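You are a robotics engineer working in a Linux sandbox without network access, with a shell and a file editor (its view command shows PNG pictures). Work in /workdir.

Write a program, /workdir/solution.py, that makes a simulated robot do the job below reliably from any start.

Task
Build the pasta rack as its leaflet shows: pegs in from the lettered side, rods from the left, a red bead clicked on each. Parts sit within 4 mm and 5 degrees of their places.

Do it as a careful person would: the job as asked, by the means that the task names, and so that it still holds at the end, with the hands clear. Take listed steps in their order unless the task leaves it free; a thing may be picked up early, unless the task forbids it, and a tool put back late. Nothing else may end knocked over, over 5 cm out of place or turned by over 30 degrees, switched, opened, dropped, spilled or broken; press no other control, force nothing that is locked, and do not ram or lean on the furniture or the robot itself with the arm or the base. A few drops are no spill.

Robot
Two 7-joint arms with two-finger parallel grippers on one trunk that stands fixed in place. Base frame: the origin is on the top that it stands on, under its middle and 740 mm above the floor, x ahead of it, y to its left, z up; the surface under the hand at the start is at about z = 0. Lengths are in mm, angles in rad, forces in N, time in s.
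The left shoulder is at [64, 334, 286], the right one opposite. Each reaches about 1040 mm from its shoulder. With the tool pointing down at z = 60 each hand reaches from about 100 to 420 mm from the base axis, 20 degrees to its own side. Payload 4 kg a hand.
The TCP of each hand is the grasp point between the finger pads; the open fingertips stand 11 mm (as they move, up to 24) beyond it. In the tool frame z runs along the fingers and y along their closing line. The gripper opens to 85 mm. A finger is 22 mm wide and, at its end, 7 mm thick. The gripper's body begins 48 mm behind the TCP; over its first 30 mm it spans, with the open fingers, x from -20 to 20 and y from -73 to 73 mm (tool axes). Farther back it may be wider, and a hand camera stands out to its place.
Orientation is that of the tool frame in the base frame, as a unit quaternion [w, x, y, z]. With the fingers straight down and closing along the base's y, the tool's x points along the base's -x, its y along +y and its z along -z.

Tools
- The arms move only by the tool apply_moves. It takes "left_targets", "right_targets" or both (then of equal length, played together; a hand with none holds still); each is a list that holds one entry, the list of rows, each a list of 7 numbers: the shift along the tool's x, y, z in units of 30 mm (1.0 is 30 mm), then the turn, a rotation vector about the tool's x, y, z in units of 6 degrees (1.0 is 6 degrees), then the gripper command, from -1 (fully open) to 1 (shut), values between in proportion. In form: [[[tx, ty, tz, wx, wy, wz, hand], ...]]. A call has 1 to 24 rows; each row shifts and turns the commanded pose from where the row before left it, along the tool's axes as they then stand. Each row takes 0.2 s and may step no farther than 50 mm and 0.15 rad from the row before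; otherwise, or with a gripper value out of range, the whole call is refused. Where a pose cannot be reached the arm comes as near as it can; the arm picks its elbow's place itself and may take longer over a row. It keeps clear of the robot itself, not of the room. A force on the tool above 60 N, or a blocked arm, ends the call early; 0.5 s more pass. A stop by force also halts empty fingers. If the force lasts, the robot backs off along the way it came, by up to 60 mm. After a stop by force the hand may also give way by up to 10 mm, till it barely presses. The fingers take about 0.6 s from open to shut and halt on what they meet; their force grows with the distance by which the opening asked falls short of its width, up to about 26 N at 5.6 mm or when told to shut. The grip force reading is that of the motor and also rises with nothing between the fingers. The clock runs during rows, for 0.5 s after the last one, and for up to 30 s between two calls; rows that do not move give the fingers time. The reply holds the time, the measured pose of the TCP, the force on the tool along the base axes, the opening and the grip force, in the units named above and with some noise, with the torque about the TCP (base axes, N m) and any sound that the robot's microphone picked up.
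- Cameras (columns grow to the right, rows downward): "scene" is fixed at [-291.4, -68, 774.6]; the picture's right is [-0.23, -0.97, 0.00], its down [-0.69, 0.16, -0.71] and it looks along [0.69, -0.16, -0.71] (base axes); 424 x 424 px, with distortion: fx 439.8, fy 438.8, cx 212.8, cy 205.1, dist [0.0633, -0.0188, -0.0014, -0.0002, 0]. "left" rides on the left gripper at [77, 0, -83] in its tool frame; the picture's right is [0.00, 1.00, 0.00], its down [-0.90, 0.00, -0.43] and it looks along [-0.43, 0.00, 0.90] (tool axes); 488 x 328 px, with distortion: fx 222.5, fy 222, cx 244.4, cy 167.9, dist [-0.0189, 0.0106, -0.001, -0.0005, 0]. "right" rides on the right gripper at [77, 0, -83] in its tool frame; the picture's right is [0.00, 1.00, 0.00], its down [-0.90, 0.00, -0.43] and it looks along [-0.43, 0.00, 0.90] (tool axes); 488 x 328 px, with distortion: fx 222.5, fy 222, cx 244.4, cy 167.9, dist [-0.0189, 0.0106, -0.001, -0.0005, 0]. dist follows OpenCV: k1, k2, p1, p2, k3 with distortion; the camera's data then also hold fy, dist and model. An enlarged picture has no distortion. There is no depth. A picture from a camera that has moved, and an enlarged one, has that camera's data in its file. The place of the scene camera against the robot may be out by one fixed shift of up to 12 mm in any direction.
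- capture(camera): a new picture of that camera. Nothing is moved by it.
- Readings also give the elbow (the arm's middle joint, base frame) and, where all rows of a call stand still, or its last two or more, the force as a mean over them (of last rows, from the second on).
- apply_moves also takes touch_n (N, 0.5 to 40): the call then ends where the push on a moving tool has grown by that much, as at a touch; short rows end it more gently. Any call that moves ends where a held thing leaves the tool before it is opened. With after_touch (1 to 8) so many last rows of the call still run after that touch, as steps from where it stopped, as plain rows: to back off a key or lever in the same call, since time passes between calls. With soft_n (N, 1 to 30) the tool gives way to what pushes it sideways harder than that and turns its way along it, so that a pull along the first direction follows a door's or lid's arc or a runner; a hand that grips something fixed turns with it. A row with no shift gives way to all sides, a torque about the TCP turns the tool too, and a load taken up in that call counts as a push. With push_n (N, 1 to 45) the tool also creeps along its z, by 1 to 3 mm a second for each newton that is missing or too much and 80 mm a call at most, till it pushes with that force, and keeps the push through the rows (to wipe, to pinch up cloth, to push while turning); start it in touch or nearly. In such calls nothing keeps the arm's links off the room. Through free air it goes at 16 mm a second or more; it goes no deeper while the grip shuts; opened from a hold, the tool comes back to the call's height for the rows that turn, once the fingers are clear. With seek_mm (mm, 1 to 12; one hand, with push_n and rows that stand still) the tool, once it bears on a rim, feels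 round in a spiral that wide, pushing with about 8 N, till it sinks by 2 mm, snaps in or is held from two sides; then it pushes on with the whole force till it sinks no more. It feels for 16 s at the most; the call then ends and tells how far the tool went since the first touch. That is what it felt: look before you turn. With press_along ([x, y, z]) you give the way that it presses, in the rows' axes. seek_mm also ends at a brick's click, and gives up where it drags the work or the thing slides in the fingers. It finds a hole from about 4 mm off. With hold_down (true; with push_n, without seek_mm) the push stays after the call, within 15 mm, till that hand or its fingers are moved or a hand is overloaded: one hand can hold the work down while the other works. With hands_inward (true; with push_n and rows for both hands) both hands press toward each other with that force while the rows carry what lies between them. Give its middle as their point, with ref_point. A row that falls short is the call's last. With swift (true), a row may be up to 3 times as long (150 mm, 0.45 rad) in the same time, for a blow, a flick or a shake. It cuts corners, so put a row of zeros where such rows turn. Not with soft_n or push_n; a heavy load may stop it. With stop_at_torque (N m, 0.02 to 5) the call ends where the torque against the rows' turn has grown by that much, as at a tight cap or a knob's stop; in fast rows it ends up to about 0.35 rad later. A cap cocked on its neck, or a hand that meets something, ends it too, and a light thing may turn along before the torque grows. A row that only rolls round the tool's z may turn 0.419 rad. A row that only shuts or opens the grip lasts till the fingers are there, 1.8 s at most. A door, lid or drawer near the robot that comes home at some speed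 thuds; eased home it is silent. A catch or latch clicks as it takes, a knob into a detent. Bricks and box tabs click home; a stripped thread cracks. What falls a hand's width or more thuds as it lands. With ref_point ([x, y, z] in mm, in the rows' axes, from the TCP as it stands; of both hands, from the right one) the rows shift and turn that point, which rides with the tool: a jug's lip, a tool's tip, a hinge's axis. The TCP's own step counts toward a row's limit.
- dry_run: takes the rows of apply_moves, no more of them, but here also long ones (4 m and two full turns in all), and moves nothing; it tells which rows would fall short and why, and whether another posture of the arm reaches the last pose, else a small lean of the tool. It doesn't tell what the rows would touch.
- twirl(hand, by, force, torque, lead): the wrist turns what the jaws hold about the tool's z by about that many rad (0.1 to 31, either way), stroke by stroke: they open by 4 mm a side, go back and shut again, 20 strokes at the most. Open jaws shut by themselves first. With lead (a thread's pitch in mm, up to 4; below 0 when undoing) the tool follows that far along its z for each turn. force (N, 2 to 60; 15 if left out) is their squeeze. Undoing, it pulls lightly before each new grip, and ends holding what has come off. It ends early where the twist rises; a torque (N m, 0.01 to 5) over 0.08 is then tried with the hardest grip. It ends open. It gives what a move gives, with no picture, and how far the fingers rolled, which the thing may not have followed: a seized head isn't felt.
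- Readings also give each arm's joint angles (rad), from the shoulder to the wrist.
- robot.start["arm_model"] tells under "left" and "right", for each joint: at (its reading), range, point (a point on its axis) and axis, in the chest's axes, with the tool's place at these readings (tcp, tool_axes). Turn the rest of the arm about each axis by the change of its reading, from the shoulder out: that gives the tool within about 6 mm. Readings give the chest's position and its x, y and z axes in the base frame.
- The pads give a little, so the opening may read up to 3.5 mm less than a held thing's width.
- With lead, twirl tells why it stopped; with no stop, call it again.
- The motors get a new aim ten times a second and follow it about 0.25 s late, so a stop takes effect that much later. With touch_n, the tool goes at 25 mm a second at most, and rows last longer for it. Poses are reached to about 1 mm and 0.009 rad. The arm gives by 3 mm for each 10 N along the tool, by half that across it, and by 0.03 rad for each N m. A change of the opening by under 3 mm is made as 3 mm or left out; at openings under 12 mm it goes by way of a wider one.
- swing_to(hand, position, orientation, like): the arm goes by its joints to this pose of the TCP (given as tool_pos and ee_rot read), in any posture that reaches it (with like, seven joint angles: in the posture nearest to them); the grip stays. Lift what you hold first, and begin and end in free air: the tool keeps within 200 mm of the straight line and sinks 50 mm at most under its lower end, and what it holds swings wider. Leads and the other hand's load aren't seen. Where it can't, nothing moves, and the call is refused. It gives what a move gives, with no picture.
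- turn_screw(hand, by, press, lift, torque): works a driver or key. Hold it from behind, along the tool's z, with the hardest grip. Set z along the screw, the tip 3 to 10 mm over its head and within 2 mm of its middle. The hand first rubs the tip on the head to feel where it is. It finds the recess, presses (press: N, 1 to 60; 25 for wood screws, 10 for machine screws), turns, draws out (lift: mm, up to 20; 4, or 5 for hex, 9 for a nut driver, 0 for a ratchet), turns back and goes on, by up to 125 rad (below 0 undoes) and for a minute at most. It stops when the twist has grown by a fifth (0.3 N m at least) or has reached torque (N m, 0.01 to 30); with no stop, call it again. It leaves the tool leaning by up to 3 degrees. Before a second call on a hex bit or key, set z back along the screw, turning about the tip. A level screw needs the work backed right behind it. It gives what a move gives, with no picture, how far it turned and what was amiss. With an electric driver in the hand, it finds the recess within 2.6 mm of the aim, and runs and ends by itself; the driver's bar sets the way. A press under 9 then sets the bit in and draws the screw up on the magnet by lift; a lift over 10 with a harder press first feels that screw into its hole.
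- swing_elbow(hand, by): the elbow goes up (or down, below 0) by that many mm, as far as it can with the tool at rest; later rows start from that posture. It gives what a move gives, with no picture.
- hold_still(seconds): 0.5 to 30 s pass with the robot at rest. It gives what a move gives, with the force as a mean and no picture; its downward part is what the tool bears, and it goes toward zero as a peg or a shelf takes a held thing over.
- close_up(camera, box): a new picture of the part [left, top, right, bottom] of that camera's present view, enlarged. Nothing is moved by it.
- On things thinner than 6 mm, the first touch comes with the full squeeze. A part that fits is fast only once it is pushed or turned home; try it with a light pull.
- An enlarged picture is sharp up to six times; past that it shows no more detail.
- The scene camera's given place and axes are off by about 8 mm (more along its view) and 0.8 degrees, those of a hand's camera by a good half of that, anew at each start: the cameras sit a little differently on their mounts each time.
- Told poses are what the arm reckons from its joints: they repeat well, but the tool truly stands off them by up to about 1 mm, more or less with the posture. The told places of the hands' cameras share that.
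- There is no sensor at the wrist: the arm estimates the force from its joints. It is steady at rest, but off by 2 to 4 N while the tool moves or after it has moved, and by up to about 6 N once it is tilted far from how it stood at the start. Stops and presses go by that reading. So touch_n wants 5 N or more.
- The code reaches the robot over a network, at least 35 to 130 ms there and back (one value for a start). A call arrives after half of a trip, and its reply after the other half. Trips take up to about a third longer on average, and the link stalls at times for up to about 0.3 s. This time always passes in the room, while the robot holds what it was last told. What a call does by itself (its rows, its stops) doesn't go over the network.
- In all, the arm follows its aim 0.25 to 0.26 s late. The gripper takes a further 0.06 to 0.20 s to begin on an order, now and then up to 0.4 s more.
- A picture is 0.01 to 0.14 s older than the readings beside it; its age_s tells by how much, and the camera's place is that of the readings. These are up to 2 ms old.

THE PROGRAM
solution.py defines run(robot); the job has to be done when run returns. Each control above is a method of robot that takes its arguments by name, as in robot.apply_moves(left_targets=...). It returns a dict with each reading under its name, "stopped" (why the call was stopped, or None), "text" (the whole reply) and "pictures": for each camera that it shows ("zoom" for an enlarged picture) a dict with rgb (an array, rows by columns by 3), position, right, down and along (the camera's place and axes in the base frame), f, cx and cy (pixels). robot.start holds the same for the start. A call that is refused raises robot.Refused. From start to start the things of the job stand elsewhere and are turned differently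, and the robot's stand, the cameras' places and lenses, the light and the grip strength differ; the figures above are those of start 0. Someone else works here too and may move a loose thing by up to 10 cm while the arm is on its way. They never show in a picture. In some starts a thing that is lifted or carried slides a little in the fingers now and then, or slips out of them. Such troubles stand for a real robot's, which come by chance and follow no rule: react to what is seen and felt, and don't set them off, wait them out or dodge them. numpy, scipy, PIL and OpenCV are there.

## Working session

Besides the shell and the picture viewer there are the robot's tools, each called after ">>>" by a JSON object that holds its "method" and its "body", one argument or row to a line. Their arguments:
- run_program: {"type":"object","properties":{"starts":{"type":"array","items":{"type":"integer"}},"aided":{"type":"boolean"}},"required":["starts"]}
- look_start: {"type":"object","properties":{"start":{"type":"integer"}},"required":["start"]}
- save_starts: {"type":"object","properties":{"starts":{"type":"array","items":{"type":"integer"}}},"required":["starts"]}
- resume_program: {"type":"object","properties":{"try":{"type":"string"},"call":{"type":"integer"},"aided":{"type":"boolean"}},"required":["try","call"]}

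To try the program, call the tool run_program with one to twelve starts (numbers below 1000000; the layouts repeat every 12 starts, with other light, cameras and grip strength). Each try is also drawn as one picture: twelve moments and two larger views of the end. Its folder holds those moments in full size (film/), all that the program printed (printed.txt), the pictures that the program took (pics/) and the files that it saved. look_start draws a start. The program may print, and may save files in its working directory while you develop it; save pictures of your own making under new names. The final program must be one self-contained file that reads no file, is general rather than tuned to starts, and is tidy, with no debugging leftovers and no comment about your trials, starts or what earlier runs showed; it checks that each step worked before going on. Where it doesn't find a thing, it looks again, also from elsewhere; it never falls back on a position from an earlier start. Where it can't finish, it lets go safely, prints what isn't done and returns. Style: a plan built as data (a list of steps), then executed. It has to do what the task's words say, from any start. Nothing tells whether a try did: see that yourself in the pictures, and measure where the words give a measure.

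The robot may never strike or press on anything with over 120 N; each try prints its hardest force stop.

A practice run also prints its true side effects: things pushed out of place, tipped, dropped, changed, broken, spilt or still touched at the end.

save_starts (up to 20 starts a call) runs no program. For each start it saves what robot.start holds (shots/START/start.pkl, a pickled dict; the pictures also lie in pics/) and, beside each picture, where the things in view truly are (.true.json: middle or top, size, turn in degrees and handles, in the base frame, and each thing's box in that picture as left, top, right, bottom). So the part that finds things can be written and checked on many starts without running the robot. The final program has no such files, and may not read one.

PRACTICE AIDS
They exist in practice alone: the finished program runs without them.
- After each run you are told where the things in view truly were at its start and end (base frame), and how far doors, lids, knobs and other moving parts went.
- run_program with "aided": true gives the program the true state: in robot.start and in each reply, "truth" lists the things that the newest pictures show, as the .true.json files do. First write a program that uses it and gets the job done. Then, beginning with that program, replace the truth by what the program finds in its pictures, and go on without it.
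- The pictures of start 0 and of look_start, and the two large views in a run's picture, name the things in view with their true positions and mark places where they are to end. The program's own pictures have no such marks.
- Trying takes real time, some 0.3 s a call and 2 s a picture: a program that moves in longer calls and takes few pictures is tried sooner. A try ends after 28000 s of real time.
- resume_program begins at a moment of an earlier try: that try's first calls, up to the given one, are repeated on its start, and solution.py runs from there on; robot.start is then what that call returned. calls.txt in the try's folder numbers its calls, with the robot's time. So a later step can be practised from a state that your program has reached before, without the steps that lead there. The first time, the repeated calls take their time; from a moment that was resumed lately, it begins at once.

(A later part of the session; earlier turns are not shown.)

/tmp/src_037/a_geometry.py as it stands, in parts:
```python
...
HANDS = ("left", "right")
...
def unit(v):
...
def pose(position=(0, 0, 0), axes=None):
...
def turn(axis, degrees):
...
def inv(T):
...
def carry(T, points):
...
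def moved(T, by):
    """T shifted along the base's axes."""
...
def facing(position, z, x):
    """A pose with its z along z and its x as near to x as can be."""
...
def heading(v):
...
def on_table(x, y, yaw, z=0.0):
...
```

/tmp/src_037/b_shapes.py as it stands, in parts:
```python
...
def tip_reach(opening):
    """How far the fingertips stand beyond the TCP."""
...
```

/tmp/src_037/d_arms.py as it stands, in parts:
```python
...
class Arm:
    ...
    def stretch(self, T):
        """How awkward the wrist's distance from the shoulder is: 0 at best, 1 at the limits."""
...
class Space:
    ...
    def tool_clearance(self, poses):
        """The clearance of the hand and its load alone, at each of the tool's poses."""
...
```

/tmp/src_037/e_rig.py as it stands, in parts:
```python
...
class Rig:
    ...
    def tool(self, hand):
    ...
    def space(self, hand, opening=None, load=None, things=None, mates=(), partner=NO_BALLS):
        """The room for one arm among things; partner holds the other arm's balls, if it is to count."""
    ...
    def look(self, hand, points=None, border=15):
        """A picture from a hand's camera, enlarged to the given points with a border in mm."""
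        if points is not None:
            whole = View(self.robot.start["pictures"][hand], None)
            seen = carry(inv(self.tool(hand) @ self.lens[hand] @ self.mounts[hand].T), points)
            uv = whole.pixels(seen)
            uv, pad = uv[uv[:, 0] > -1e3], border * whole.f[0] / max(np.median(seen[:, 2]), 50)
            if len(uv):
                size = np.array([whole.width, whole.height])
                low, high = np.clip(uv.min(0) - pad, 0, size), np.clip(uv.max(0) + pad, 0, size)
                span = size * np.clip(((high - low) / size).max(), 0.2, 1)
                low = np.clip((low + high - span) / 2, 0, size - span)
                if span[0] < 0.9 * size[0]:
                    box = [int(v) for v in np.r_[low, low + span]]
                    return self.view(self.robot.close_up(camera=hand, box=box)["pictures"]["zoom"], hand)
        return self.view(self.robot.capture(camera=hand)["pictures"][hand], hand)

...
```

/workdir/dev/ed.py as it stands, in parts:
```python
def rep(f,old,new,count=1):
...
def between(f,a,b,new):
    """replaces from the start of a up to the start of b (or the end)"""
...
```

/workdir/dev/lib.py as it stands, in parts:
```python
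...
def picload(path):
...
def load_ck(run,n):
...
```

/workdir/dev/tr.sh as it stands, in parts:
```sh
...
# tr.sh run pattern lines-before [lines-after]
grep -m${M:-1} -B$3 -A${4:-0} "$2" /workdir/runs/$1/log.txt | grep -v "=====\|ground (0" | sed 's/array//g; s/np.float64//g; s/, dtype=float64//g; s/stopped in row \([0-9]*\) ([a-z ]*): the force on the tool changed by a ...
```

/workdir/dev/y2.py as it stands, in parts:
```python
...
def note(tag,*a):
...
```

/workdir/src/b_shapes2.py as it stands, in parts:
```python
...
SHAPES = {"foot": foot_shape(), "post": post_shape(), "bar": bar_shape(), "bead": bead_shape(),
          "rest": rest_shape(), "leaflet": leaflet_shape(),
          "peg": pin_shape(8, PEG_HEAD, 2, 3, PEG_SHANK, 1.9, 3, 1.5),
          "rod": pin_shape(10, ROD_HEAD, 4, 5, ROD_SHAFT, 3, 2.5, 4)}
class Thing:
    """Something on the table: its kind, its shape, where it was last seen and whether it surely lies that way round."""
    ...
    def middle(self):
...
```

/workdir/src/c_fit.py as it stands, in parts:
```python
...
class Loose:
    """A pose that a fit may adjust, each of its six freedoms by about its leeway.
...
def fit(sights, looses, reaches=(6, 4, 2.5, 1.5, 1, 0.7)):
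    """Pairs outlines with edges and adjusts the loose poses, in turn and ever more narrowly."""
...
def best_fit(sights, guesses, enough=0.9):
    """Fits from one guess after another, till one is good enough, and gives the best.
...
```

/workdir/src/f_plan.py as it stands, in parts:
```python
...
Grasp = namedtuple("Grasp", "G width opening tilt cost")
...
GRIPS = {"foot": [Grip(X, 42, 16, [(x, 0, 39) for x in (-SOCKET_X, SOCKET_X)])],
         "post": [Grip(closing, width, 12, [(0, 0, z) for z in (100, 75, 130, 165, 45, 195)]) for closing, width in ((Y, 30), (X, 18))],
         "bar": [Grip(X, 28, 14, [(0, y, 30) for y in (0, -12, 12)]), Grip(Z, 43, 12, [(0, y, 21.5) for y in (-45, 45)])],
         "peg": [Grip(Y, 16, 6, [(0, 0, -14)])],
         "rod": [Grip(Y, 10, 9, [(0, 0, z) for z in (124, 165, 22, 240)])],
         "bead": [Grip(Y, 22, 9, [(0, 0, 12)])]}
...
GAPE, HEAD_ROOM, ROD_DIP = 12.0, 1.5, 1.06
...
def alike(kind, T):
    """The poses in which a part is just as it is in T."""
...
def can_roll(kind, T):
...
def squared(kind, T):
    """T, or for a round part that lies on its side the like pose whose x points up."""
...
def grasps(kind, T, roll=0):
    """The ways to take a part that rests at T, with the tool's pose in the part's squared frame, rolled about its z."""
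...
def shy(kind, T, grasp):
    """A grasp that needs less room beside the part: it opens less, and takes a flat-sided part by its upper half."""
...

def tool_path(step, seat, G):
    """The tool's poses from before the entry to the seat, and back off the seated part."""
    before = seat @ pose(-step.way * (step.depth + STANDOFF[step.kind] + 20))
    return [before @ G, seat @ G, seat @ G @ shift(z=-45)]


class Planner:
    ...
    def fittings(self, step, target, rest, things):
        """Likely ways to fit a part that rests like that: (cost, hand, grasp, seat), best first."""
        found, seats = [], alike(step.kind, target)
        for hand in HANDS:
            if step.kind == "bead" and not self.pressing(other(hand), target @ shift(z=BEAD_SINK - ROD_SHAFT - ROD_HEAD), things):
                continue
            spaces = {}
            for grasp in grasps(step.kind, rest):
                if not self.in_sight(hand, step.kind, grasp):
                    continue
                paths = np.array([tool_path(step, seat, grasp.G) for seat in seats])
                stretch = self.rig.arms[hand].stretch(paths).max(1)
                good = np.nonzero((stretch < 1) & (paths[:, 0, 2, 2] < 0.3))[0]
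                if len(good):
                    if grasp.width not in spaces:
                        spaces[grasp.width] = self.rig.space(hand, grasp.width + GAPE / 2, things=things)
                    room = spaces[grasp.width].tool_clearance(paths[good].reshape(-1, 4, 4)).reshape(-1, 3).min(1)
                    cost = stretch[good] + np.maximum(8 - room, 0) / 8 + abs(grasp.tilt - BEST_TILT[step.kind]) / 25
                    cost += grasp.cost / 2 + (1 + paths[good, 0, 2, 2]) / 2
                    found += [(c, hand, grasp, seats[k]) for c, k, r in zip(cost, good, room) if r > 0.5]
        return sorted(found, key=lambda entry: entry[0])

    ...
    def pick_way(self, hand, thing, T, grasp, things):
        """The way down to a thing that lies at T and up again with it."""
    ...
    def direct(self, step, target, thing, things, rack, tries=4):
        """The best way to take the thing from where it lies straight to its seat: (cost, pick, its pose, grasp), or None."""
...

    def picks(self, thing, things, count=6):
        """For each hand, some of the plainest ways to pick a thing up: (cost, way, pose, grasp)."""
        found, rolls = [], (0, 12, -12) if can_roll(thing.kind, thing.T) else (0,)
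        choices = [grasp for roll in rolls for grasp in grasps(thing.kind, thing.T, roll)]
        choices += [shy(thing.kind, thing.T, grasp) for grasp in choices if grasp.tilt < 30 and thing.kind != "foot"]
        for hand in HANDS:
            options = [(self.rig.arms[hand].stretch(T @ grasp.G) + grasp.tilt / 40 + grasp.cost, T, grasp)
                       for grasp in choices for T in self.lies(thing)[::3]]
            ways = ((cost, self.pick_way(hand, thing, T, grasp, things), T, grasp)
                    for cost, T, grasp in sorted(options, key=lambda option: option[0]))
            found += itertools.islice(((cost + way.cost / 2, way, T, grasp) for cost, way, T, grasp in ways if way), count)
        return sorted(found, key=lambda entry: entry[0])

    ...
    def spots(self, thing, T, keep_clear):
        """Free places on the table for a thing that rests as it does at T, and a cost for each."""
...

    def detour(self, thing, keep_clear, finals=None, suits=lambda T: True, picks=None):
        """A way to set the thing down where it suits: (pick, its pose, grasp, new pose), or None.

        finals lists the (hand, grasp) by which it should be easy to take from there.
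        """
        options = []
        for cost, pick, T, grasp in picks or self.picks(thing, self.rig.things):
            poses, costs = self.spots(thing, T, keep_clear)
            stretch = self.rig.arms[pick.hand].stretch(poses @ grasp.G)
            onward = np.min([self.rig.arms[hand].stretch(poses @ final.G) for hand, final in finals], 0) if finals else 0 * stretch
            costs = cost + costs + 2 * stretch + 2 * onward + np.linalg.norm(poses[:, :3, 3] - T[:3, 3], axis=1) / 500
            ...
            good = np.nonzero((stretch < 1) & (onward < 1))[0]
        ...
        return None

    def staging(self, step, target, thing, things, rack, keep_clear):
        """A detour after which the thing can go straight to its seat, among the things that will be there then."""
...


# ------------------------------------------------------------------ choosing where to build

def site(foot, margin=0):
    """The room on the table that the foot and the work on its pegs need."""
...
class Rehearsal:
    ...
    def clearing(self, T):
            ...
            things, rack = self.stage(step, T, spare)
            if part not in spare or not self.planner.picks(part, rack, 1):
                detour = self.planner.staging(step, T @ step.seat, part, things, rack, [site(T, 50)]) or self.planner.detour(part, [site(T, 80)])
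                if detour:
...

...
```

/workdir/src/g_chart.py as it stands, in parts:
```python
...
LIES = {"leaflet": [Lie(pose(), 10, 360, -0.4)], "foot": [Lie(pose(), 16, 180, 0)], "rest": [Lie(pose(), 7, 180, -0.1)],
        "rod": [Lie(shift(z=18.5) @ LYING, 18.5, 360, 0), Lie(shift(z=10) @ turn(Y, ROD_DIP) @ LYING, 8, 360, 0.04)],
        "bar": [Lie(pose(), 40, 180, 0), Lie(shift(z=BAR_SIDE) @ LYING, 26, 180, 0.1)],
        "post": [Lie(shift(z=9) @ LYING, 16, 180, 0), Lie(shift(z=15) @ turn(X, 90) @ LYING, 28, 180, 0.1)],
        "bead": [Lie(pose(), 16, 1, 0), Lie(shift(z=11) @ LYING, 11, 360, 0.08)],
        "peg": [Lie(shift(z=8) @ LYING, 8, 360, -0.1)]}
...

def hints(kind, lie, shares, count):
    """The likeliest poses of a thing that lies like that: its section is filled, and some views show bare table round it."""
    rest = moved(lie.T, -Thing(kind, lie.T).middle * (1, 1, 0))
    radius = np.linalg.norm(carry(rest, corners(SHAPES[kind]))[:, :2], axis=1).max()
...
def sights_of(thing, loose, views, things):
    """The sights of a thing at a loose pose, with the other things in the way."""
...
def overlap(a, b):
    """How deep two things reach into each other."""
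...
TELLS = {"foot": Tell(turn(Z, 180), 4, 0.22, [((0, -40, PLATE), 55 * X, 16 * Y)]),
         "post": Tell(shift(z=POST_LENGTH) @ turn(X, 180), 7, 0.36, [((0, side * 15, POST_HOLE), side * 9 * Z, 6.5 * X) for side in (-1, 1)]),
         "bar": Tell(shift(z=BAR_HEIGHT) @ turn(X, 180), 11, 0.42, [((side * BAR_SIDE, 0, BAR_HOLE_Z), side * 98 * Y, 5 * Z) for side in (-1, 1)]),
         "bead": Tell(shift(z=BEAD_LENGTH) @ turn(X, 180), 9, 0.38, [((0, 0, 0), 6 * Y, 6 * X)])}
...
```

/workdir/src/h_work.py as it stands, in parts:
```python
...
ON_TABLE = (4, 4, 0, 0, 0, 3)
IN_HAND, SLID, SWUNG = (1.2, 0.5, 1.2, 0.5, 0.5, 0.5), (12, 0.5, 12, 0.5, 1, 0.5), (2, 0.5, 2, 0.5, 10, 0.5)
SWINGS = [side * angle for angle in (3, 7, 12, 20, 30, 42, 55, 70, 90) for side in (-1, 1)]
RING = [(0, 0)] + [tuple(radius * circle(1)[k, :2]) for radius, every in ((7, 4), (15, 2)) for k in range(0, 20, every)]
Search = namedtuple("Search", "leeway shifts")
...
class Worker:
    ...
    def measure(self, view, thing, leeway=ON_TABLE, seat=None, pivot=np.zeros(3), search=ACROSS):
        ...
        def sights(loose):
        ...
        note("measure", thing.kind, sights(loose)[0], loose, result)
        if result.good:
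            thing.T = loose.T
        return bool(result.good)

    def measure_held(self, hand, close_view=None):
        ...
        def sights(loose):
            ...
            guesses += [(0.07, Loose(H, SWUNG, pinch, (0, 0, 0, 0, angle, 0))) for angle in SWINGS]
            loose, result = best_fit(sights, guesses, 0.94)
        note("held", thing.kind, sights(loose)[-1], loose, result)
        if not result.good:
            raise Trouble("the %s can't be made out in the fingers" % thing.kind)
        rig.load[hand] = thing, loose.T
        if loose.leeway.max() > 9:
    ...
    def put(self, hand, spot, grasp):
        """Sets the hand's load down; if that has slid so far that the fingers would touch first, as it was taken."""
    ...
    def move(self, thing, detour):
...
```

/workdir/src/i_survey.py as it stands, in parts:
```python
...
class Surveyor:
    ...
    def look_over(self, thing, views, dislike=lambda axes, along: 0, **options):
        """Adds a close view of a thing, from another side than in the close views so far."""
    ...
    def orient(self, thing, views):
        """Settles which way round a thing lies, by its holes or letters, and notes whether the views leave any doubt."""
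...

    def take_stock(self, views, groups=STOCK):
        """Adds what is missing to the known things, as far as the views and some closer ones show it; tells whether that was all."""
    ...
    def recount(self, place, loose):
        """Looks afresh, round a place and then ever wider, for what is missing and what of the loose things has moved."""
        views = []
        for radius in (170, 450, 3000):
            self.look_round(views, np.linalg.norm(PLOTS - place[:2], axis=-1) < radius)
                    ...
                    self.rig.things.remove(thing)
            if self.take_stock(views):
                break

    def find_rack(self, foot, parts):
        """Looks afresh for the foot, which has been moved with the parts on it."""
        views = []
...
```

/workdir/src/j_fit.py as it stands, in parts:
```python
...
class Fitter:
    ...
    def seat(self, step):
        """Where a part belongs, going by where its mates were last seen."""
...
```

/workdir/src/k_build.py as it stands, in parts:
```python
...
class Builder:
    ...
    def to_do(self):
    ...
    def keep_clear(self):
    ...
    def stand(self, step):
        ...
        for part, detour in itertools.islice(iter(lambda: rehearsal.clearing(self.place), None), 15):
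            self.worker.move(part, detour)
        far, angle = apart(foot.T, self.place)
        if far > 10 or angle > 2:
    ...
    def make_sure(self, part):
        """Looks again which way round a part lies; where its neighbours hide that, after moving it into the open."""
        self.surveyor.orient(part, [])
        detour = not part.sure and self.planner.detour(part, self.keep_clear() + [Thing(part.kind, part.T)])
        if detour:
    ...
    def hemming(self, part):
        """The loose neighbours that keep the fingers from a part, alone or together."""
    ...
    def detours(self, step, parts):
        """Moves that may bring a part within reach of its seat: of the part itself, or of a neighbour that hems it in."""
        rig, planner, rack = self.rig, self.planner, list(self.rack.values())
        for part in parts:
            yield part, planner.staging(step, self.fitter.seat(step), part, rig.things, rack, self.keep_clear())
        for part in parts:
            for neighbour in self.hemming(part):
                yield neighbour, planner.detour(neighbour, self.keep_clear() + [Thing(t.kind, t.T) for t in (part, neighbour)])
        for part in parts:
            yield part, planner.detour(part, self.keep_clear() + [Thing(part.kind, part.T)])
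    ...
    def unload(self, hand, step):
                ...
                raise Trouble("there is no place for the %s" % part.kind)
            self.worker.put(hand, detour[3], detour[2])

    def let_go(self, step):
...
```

View /tmp/m.png

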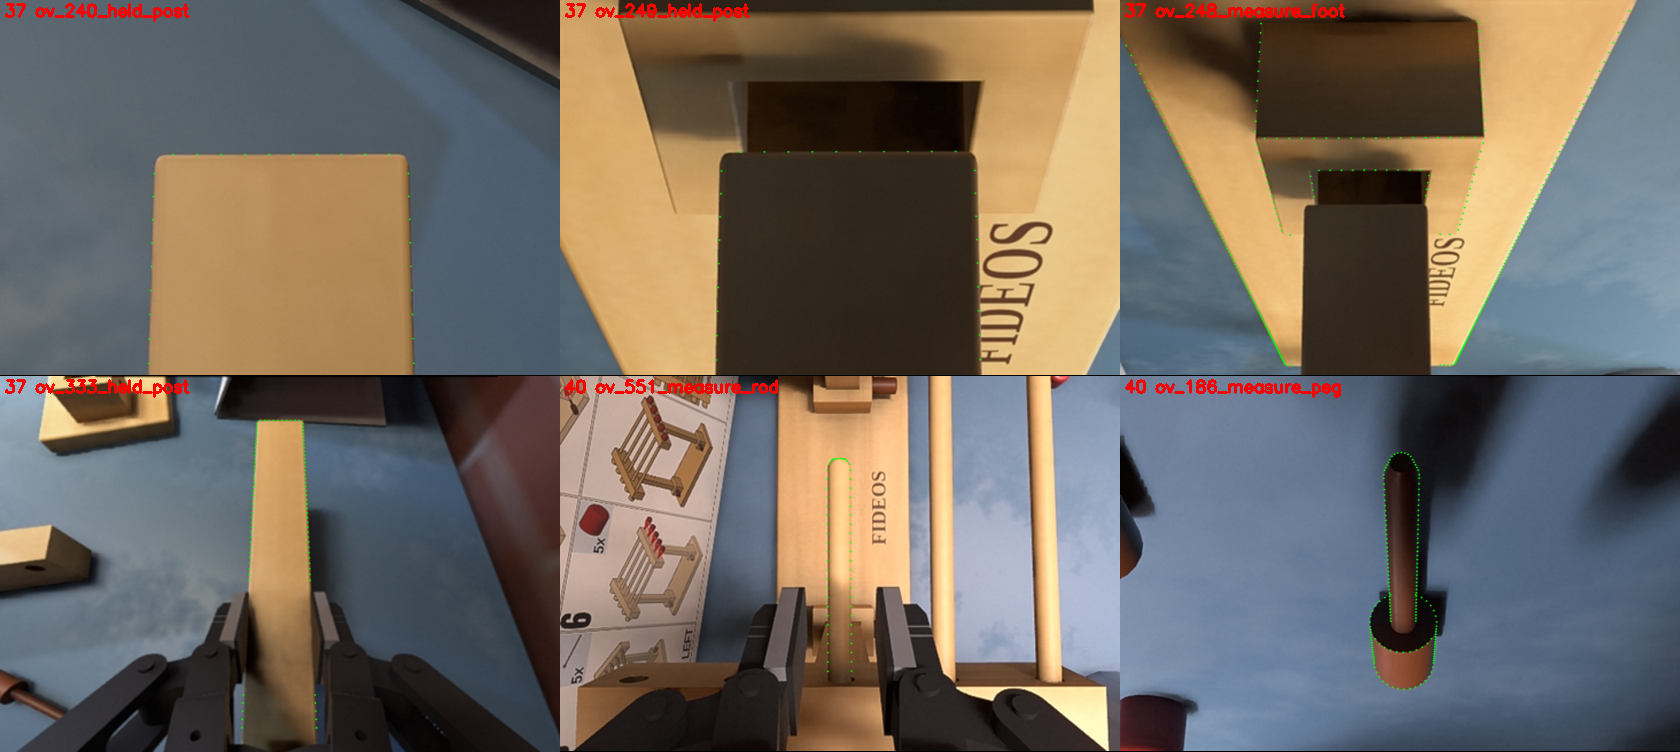

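```bash
cd /workdir; ls runs/039_start37/pics | grep png | sed -n '1,200p' | tr '\n' ' ' | cut -c1-900; echo; sed -n '240p;248,249p' runs/039_start37/calls.txt; grep -c "close_up\|capture" <(head -240 runs/039_start37/calls.txt); ls runs/039_start37/pics/*.png | head -80 | tail -1
```

```text
000_left.png 000_right.png 000_scene.png 010_left.png 014_right.png 018_left.png 023_right.png 028_left.png 032_right.png 037_left.png 042_left.png 046_left.png 049_right.png 053_zoom.png 061_zoom.png 069_zoom.png 077_zoom.png 080_zoom.png 088_zoom.png 1004_zoom.png 100_zoom.png 1013_zoom.png 1014_right.png 1021_zoom.png 1028_zoom.png 1032_zoom.png 1035_zoom.png 1037_zoom.png 1050_zoom.png 1051_zoom.png 1052_zoom.png 1053_zoom.png 1054_zoom.png 1055_zoom.png 1056_zoom.png 1059_zoom.png 1062_zoom.png 1063_zoom.png 121_zoom.png 129_zoom.png 135_zoom.png 139_zoom.png 145_zoom.png 146_right.png 153_right.png 158_right.png 164_zoom.png 171_zoom.png 172_left.png 178_left.png 184_left.png 189_zoom.png 195_zoom.png 196_left.png 202_zoom.png 205_left.png 211_zoom.png 214_zoom.png 221_zoom.png 227_zoom.png 233_zoom.png 239_zoom.png 240_right.png 247_right.png 253_zoom.png 254_right.png 263_right.p

240 475.9 s close_up
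248 493.6 s close_up
249 493.8 s close_up
49
runs/039_start37/pics/321_zoom.png
```

```bash
cd /workdir; cat > /tmp/t23.py <<'E'
exec(open('/workdir/dev/lib.py').read())
fs=sorted(glob.glob('/workdir/runs/039_start37/pics/*.png'),key=lambda f:int(f.split('/')[-1].split('_')[0]))[3:]
L=open('/workdir/runs/039_start37/calls.txt').read().splitlines()
calls=[int(l.split()[0]) for l in L if 'close_up' in l or 'capture' in l]
M=dict(zip(calls,fs))
for c in (240,249,255,263):
    p=picload(M[c][:-4]); rgb=p['rgb'].astype(float); print(c,M[c][-13:],p['f'],p['cx'],p['cy'])
    for row in (200,300):
      for g in (1,2.2):
        line=((rgb[row-5:row+5]/255)**g).mean(0); line=cv2.GaussianBlur(line[None],(0,0),1.5)[0]
        d=np.linalg.norm(line[2:]-line[:-2],axis=1); out=[]
        for lo,hi in ((110,160),(335,385)):
            k=lo+d[lo:hi].argmax(); a,b,cc=d[k-1:k+2]; out.append(k+1+.5*(a-cc)/(a-2*b+cc))
        print('  row',row,'gamma',g,np.array(out),np.diff(out))
    print(rgb[300,122:146,0].astype(int)); print(rgb[300,352:376,0].astype(int))
E
OMP_NUM_THREADS=1 python /tmp/t23.py
```

```text
240 /279_zoom.png 991.5 247.8 496.8
  row 200 gamma 1 [132.82 355.71] [222.89]
  row 200 gamma 2.2 [132.97 355.26] [222.29]
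  row 300 gamma 1 [129.74 358.17] [228.43]
  row 300 gamma 2.2 [129.9  357.82] [227.92]
[ 89  88  89  89  90  91  91 108 152 175 181 181 182 183 184 185 183 184 186 185 185 184 186 187]
[171 169 164 162 156 146 134  98  82  90  83  83  82  81  81  81  82  82  82  81  82  81  81  81]
249 /288_zoom.png 977.2 254.3 503.2
  row 200 gamma 1 [137.62 363.98] [226.36]
  row 200 gamma 2.2 [137.4 364.3] [226.9]
  row 300 gamma 1 [135.56 365.46] [229.9]
  row 300 gamma 2.2 [135.33 365.96] [230.63]
[223 224 224 224 224 224 224 224 225 224 223 223 226 190 101  64  66  63  61  56  54  51  51  49]
[ 49  48  48  49  49  48  48  51  54  60  68  78  91 106 155 221 232 229 229 228 229 231 232 232]
255 /294_zoom.png 963.2 256.3 509.3
  row 200 gamma 1 [140.88 364.78] [223.91]
  row 200 gamma 2.2 [140.7  365.07] [224.37]
  row 300 gamma 1 [138.99 366.23] [227.24]
  row 300 gamma 2.2 [138.79 366.8 ] [228.]
[240 240 240 240 239 239 240 241 241 241 241 242 243 242 243 246 232 142  71  65  63  61  59  58]
[ 51  52  52  53  52  52  51  53  56  63  70  76  84 100 120 130 106  99 101 102 102 102 102 101]
263 /303_zoom.png 963.2 256.3 513.5
  row 200 gamma 1 [140.42 365.  ] [224.58]
  row 200 gamma 2.2 [140.19 365.33] [225.14]
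  row 300 gamma 1 [138.73 366.35] [227.62]
  row 300 gamma 2.2 [138.52 366.9 ] [228.38]
[250 250 250 250 250 249 249 249 250 250 249 249 249 248 248 252 225 118  69  70  67  64  62  62]
[ 57  58  58  58  57  57  59  59  61  65  71  77  86 100 118 143 138 125 126 128 127 126 125 125]
```

```bash
cd /workdir; for f in runs/03[4-9]*/log.txt; do grep -A1 -h "fetch bead\|move ('bead" $f | grep "measure bead" | awk '{printf "%s ", $5}'; done; echo; cat runs/03[7-9]*/log.txt | grep "orient bead" | sed 's/array//g; s/, dtype=float64//g; s/  */ /g' | cut -d' ' -f4- | shuf -n 25 --random-source=solution.py | tr '\n' ' '
```

```text
0.99 0.99 1.00 1.00 1.00 0.99 0.98 0.99 1.00 0.99 0.99 0.94 0.99 0.98 1.00 1.00 0.99 1.00 0.98 1.00 1.00 1.00 0.99 1.00 0.98 0.97 1.00 1.00 0.99 0.99 0.96 1.00 0.99 0.99 0.99 0.97 0.94 0.93 0.90 0.96 0.97 0.96 0.99 0.99 0.84 0.97 0.99 0.98 0.99 0.99 0.85 0.99 0.99 1.00 0.99 0.98 1.00 1.00 0.99 0.97 0.96 0.95 0.99 1.00 1.00 1.00 0.99 0.58 0.62 0.57 0.54 0.66 0.62 0.99 0.56 0.63 0.62 0.64 0.67 0.66 0.65 
[([]), ([0.21, 0.18])] [([]), ([0.19, 0.22, 0.15, 0.07, 0.16])] [([]), ([0.19, 0.08, 0.35, 0.12])] [([]), ([0.05, 0.17])] [([]), ([0.24])] [([]), ([0.05, 0.19])] [([]), ([0.12, 0.13, 0.09, 0.14, 0.16])] [([]), ([0.2 , 0.15, 0.18])] [([]), ([0.18, 0.15, 0.16, 0.14, 0.13, 0.18, 0.12, 0.13])] [([]), ([0.15, 0.15, 0.17, 0.05, 0.15, 0.21])] [([]), ([0.09])] [([]), ([0.12, 0.16, 0.21])] [([]), ([0.1 , 0.12, 0.14, 0.19])] [([]), ([0.08, 0.08, 0.1 , 0.16, 0.23, 0.23, 0.02])] [([]), ([0.2 , 0.12, 0.14])] [([]), ([0.15, 0.17])] [([]), ([0.2])] [([]), ([0.11, 0.22, 0.15])] [([]), ([0.28, 0.17, 0.14, 0.23])] [([]), ([0.17, 0.25, 0.17])] [([]), ([0.12, 0.11, 0.15, 0.19])] [([]), ([0.19, 0.15, 0.17])] [([]), ([0.28, 0.26])] [([]), ([0.21, 0.19])] [([]), ([0.2 , 0.13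, 0.13, 0.21, 0.17, 0.09])] 
```

```bash
cd /workdir; cat > /tmp/e4.py <<'E'
import sys; sys.path.insert(0,'/workdir/dev')
from ed import *
rep('e_rig.py','''            seen = carry(inv(self.tool(hand) @ self.lens[hand] @ self.mounts[hand].T), points)
''','''            points = np.linspace(points, np.mean(points, 0), 6).reshape(-1, 3)
            seen = carry(inv(self.tool(hand) @ self.lens[hand] @ self.mounts[hand].T), points)
''')
f='h_work.py'
rep(f,'''(2, 0.5, 2, 0.5, 10, 0.5)
''','''(2, 0.5, 2, 0.5, 10, 0.5)
CREPT = (10, 0.5, 10, 0.5, 4, 0.5)
''')
rep(f,'''            loose, result = best_fit(sights, guesses, 0.94)
''','''            loose, result = best_fit(sights, guesses, 0.94)
            if not thing.shape.rounds and (np.abs(loose.d) > IN_HAND)[::2].any():
                loose.leeway = np.maximum(loose.leeway, CREPT)
                result = fit(sights(loose), [loose], (1.5, 1, 0.7))
''')
rep(f,'''        if result.good:
            thing.T = loose.T
        return bool(result.good)
''','''        seen = result.good and (result.support > 0.78 or thing.kind != "bead" or seat is not None)
        if seen:
            thing.T = loose.T
        return bool(seen)
''')
f='f_plan.py'
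rep(f,'''            if part not in spare or not self.planner.picks(part, rack, 1):
''','''            looming = self.fixed + rack + [Thing(t.kind, moved(t.T, 25 * Z)) for t in rack if t.kind == "bar"]
            if part not in spare or not self.planner.picks(part, looming, 1):
''')
rep(f,'''def tool_path(step, seat, G):''','''def tippings(kind, T):
    """Grasps that lean so that a part can be set down a quarter turn on, each with a pose in which it then rests."""
    up, (middle, half), found = np.round(squared(kind, T)[2, :3]), SHAPES[kind].boxes[0], []
    for (closing, width, depth, _), side, camera in itertools.product(GRIPS[kind], (1, -1), (1, -1)):
        if closing @ up == 0:
            down = side * np.cross(up, closing)
            z, rest = unit(down - up), inv(facing((0, 0, 0), -down, closing))
            beyond = min(depth, (half[closing == 0].min() - 1.5) * np.sqrt(2) - 11)
            G = facing(middle + (beyond - tip_reach(width)) * z, z, camera * np.cross(closing, z))
            found += [(Grasp(G, width, width + GAPE, 45, 0), rest)] * np.allclose(rest, squared(kind, rest))
    return found


def tool_path(step, seat, G):''')
between(f,'''    def picks(self, thing, things, count=6):''','''        for hand in HANDS:
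            options = [(self.rig.arms[hand].stretch(T @ grasp.G) + grasp.tilt / 40''','''    def picks(self, thing, things, count=6, choices=None):
        """For each hand, some of the plainest ways to pick a thing up: (cost, way, pose, grasp)."""
        found, rolls = [], (0, 12, -12) if can_roll(thing.kind, thing.T) else (0,)
        if not choices:
            choices = [grasp for roll in rolls for grasp in grasps(thing.kind, thing.T, roll)]
            choices += [shy(thing.kind, thing.T, grasp) for grasp in choices if grasp.tilt < 30 and thing.kind != "foot"]
''')
rep(f,'''suits=lambda T: True, picks=None):
        """A way to set the thing down where it suits: (pick, its pose, grasp, new pose), or None.

        finals lists the (hand, grasp) by which it should be easy to take from there.
''','''suits=lambda T: True, picks=None, rest=None):
        """A way to set the thing down where it suits: (pick, its pose, grasp, new pose), or None.

        finals lists the (hand, grasp) by which it should be easy to take from there; rest tells how it is to lie, if not as now.
''')
rep(f,'poses, costs = self.spots(thing, T, keep_clear)','poses, costs = self.spots(thing, T if rest is None else rest, keep_clear)')
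between(f,'''    def staging(self''','''

# ------------------------------------------------------------------ choosing where''','''    def staging(self, step, target, thing, things, rack, keep_clear, picks=None, rest=None):
        """A detour after which the thing can go straight to its seat, among the things that will be there then."""
        others = [t for t in things if t is not thing]
        fittings = self.fittings(step, target, thing.T if rest is None else rest, others)
        finals = list({id(grasp): (hand, grasp) for _, hand, grasp, _ in fittings}.values())
        return finals and self.detour(thing, keep_clear, finals, lambda T: self.direct(step, target, Thing(thing.kind, T), others, rack, 1),
                                      picks, rest)
''')
f='k_build.py'
rep(f,'''        for part in parts:
            for neighbour in self.hemming(part):''','''        for part in parts:
            for grasp, rest in tippings(part.kind, part.T) if part.kind in ("bar", "bead") else ():
                picks = planner.picks(part, rig.things, choices=[grasp])
                yield part, picks and planner.staging(step, self.fitter.seat(step), part, rig.things, rack, self.keep_clear(), picks, rest)
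        for part in parts:
            for neighbour in self.hemming(part):''')
rep(f,'''"""Moves that may bring a part within reach of its seat: of the part itself, or of a neighbour that hems it in."""''','''"""Moves that may bring a part within reach of its seat: shifting it, tipping it over, or shifting what hems it in."""''')
rep(f,'''        self.surveyor.orient(part, [])
        detour''','''        self.surveyor.study(part)
        detour''')
rep(f,'''            self.worker.move(part, detour)
            self.surveyor.orient(part, [])''','''            self.worker.move(part, detour)
            self.surveyor.study(part)''')
rep(f,'''            self.worker.put(hand, detour[3], detour[2])
''','''            part.sure = part.kind not in TELLS
            self.worker.put(hand, detour[3], detour[2])
''')
f='i_survey.py'
rep(f,'''    def take_stock(self''','''    def study(self, thing):
        """Settles from close by how a thing lies; from afar, a standing and a lying bead look alike."""
        views, pivot = [], pose(thing.middle)
        if thing.kind == "bead" and all(self.look_over(thing, views, slopes=(50, 65, 80)) for _ in range(2)):
            poses = [on_table(*thing.middle[:2], yaw) @ centred("bead", lie.T) for lie in LIES["bead"] for yaw in range(0, lie.period, 30)]
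            loose, result = best_fit(lambda loose: sights_of(thing, loose, views, self.known),
                                     [(0, Loose(T, (8, 8, 0, 0, 0, 20), pivot)) for T in poses], 1)
            note("study", "bead", sights_of(thing, loose, views, self.known)[0], loose, result); note("study2", "bead", sights_of(thing, loose, views, self.known)[1], loose, result)
            thing.T = loose.T if result.good else thing.T
        self.orient(thing, views)

    def take_stock(self''')
rep(f,'''        views = []
        for radius in (170, 450, 3000):''','''        views, before = [], list(self.rig.things)
        for radius in (170, 450, 3000):''')
rep(f,'''            if self.take_stock(views):
                break
''','''            if self.take_stock(views):
                break
        for thing in self.rig.things:
            thing.sure &= thing in before or thing.kind != "bead"
''')
f='g_chart.py'
rep(f,'''def hints(kind, lie, shares, count):''','''def centred(kind, T):
    """T, shifted along the table till the middle of a thing of that kind is over the origin."""
    return moved(T, -Thing(kind, T).middle * (1, 1, 0))


def hints(kind, lie, shares, count):''')
rep(f,'rest = moved(lie.T, -Thing(kind, lie.T).middle * (1, 1, 0))','rest = centred(kind, lie.T)')
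E
python /tmp/e4.py; cat > /tmp/t21.py <<'E'
exec(open('/workdir/dev/lib.py').read())
b=load_ck('039_start40',903); rig=b.rig; pl=b.planner; step=b.to_do()[0]; t=time.time()
for p in b.loose('bead'): print(p.middle.round(),p.T[2,:3].round(2),[(g.G[:3,3].round(1),r[2,:3]) for g,r in tippings('bead',p.T)])
p=[p for p in b.loose('bead') if p.T[2,2]<0][0]
part,d=next((e for e in b.detours(step,[p]) if e[1]),(None,None))
print(' detour',part and (part.kind,part.middle.round(),Thing(part.kind,d[3]).middle.round(),d[3][2,:3],d[2].tilt,d[0].hand),time.time()-t)
b=load_ck('039_start36',405); rig=b.rig; pl=b.planner; step=b.to_do()[0]; t=time.time()
p=min(b.loose('bar'),key=lambda p:p.middle[0]); T0=p.T
for name,T in (('upside',T0@TELLS['bar'].flip),('side',on_table(*p.middle[:2],23)@centred('bar',LIES['bar'][1].T)),('side',on_table(*p.middle[:2],203)@centred('bar',LIES['bar'][1].T))):
    p.T=T; d=pl.direct(step,b.fitter.seat(step),p,rig.things,list(b.rack.values())); print(name,'direct',d and (d[3].tilt,d[3].width,d[3].G[:3,3]))
    part,d=next((e for e in b.detours(step,[p]) if e[1]),(None,None))
    print(' detour',part and (part.kind,part.middle.round(),Thing(part.kind,d[3]).middle.round(),d[3][2,:3],d[2].tilt,d[0].hand),time.time()-t)
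E
OMP_NUM_THREADS=1 python /tmp/t21.py | sed 's/np.float64//g; s/array//g'
```

```text
[ 162. -285.   10.] [0. 0. 1.] [(([15.6,  0. , 26.1]), ([ 1., -0., -0.])), (([15.6,  0. , 26.1]), ([ 1., -0., -0.]))]
[479.  37.  10.] [ 0.  0. -1.] [(([15.6,  0. , -5.1]), ([ 1., -0.,  0.])), (([15.6,  0. , -5.1]), ([ 1., -0.,  0.]))]
[115. 150.  10.] [0. 0. 1.] [(([15.6,  0. , 26.1]), ([ 1., -0., -0.])), (([15.6,  0. , 26.1]), ([ 1., -0., -0.]))]
 detour None 1.9442853927612305
upside direct None
 detour ('bar', ([ 605., -431.,   22.]), ([ 645., -405.,  105.]), ([0., 1., 0.]), 45, 'right') 1.6346919536590576
side direct (15, 43, ([-11.82, -48.17,  21.5 ]))
 detour ('bar', ([ 605., -431.,   14.]), ([ 645., -495.,   14.]), ([1., 0., 0.]), 0, 'right') 7.531789064407349
side direct (15, 43, ([-11.82, -48.17,  21.5 ]))
 detour ('bar', ([ 605., -431.,   14.]), ([ 645., -450.,   14.]), ([1., 0., 0.]), 0, 'right') 13.404571533203125
```

```bash
cd /workdir; cat > /tmp/t21.py <<'E'
exec(open('/workdir/dev/lib.py').read())
b=load_ck('039_start40',903); rig=b.rig; pl=b.planner; step=b.to_do()[0]; t=time.time()
print([(t.kind,t.middle.round(),round(heading(t.T[:3,0]))) for t in rig.things if t.kind in('foot','leaflet')])
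p=[p for p in b.loose('bead') if p.T[2,2]<0][0]
print([(t.kind,round(-overlap(p,t))) for t in rig.things if t is not p and overlap(p,t)>-60])
print(' picks',[(round(c,1),w.hand,g.tilt,g.opening,(T@g.G)[:3,2].round(1)) for c,w,T,g in pl.picks(p,rig.things)][:6])
for g,r in tippings('bead',p.T): print(' tip',[(round(c,1),w.hand,(T@g.G)[:3,2].round(1)) for c,w,T,g in pl.picks(p,rig.things,choices=[g])][:6])
p.T=moved(p.T,(-200,-300,0))
part,d=next((e for e in b.detours(step,[p]) if e[1]),(None,None))
print(' detour',part and (part.kind,part.middle.round(),Thing(part.kind,d[3]).middle.round(),d[3][2,:3],d[2].tilt,d[0].hand),time.time()-t)
E
OMP_NUM_THREADS=1 python /tmp/t21.py | sed 's/np.float64//g; s/array//g'
```

```text
[('foot', ([364., 177.,  27.]), -80), ('leaflet', ([579., 224., 132.]), -85)]
[('foot', 15), ('leaflet', 7)]
 picks []
 tip []
 tip []
 detour ('bead', ([ 279., -263.,   10.]), ([ 375., -225.,   11.]), ([1., 0., 0.]), 45, 'right') 2.029266119003296
```

View /workdir/runs/039_start40/film.png

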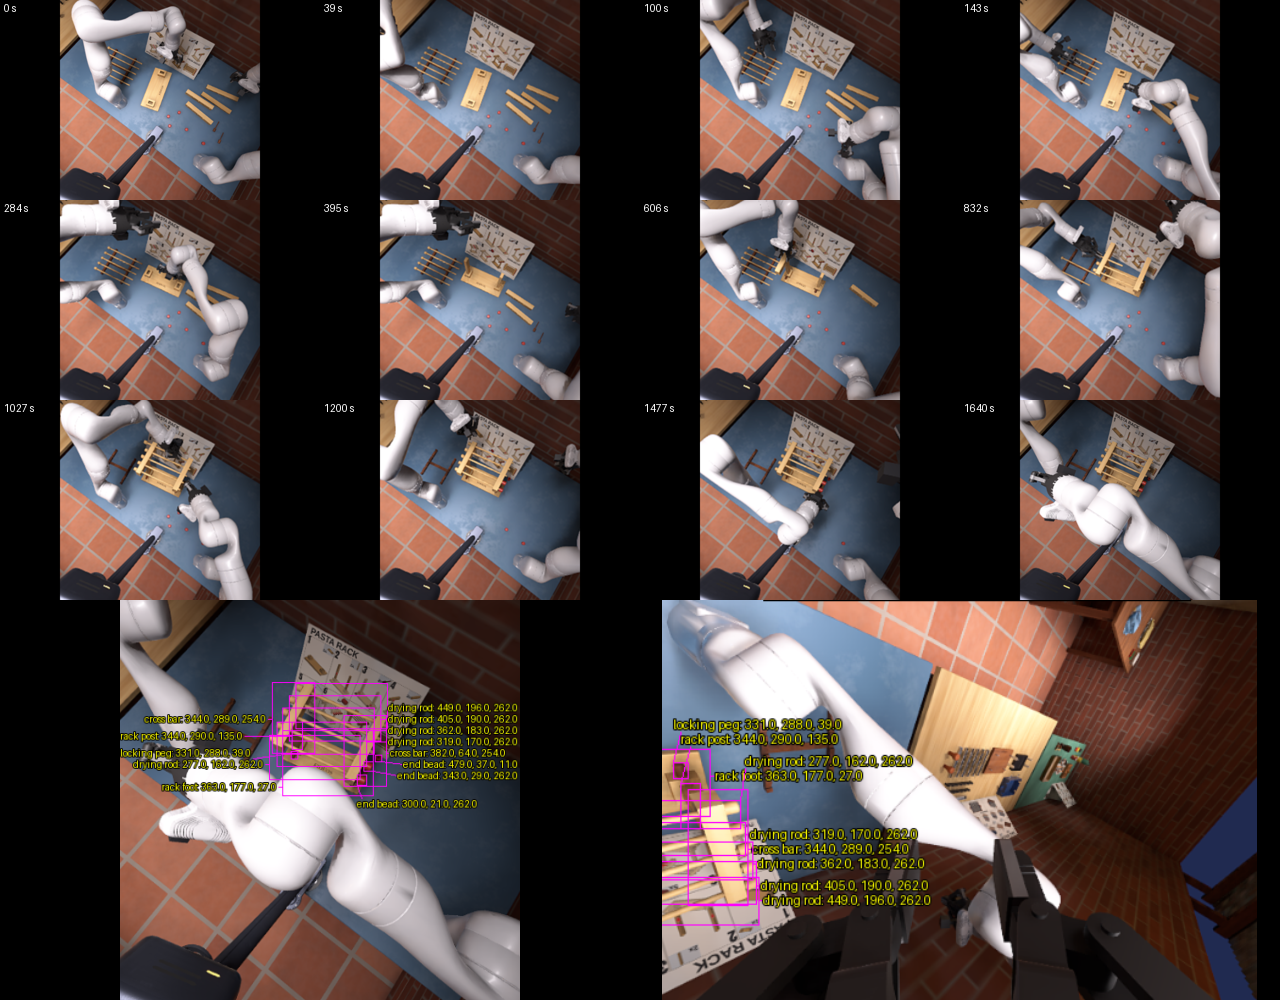

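```bash
cd /workdir; cat > /tmp/t21.py <<'E'
exec(open('/workdir/dev/lib.py').read())
b=load_ck('039_start40',903); rig=b.rig; pl=b.planner; step=b.to_do()[0]; t=time.time()
p=[p for p in b.loose('bead') if p.T[2,2]<0][0]
others=[t for t in rig.things if t is not p]
ch=grasps('bead',p.T); ch+=[shy('bead',p.T,g) for g in ch]
res=[]
for g in ch:
    sp=rig.space('right',g.opening,things=others)
    P=[p.T@turn(Z,a)@g.G for a in range(0,360,5)]
    c=sp.tool_clearance(P)
    res+=[(round(float(x),1),a,g.tilt,g.opening,T[:3,2].round(2),bool(x>0 and pl.pick_way('right',p,p.T@turn(Z,a),g,rig.things))) for x,a,T in zip(c,range(0,360,5),P)]
for r in sorted(res,key=lambda r:-r[0])[:10]: print(r)
E
OMP_NUM_THREADS=1 python /tmp/t21.py | sed 's/np.float64//g; s/array//g'
```

```text
(-3.5, 325, 27, 30.0, ([ 0.37,  0.26, -0.89]), False)
(-3.5, 325, 27, 30.0, ([ 0.37,  0.26, -0.89]), False)
(-3.5, 145, 27, 30.0, ([ 0.37,  0.26, -0.89]), False)
(-3.5, 145, 27, 30.0, ([ 0.37,  0.26, -0.89]), False)
(-3.6, 330, 38, 30.0, ([ 0.53,  0.31, -0.79]), False)
(-3.6, 330, 38, 30.0, ([ 0.53,  0.31, -0.79]), False)
(-3.6, 150, 38, 30.0, ([ 0.53,  0.31, -0.79]), False)
(-3.6, 150, 38, 30.0, ([ 0.53,  0.31, -0.79]), False)
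(-4.1, 335, 38, 34.0, ([ 0.56,  0.26, -0.79]), False)
(-4.1, 335, 38, 34.0, ([ 0.56,  0.26, -0.79]), False)
```

```bash
cd /workdir; ls; wc -l src/*.py; ls runs | tail -20; cat dev/b.sh; cat dev/build.sh
```

```text
__pycache__
dev
pics
runs
shots
solution.py
src
start0
    95 src/a_geometry.py
   126 src/b_shapes.py
    89 src/b_shapes2.py
   248 src/c_fit.py
   301 src/d_arms.py
   294 src/e_rig.py
   409 src/f_plan.py
   197 src/g_chart.py
   183 src/h_work.py
   237 src/i_survey.py
   334 src/j_fit.py
   244 src/k_build.py
  2757 total
037_start20
037_start21
037_start22
037_start23
038_start24
038_start25
038_start26
038_start27
038_start28
038_start29
038_start30
038_start31
038_start32
038_start33
038_start34
038_start35
039_start36
039_start37
039_start40
039_start42
#!/bin/bash
# b.sh [run-folder call]: the development build, resumed from a checkpoint if one is given
cd /workdir; dev/build.sh dev/proto.py dev/notes.py dev/y2.py
if [ -n "$1" ]; then echo "RESUME=('/workdir/runs/$1',$2)" >> solution.py; fi
#!/bin/bash
# build.sh [extra files]: joins the sources into solution.py
cd /workdir; cat src/*.py "$@" > solution.py; python3 -m py_compile solution.py
```

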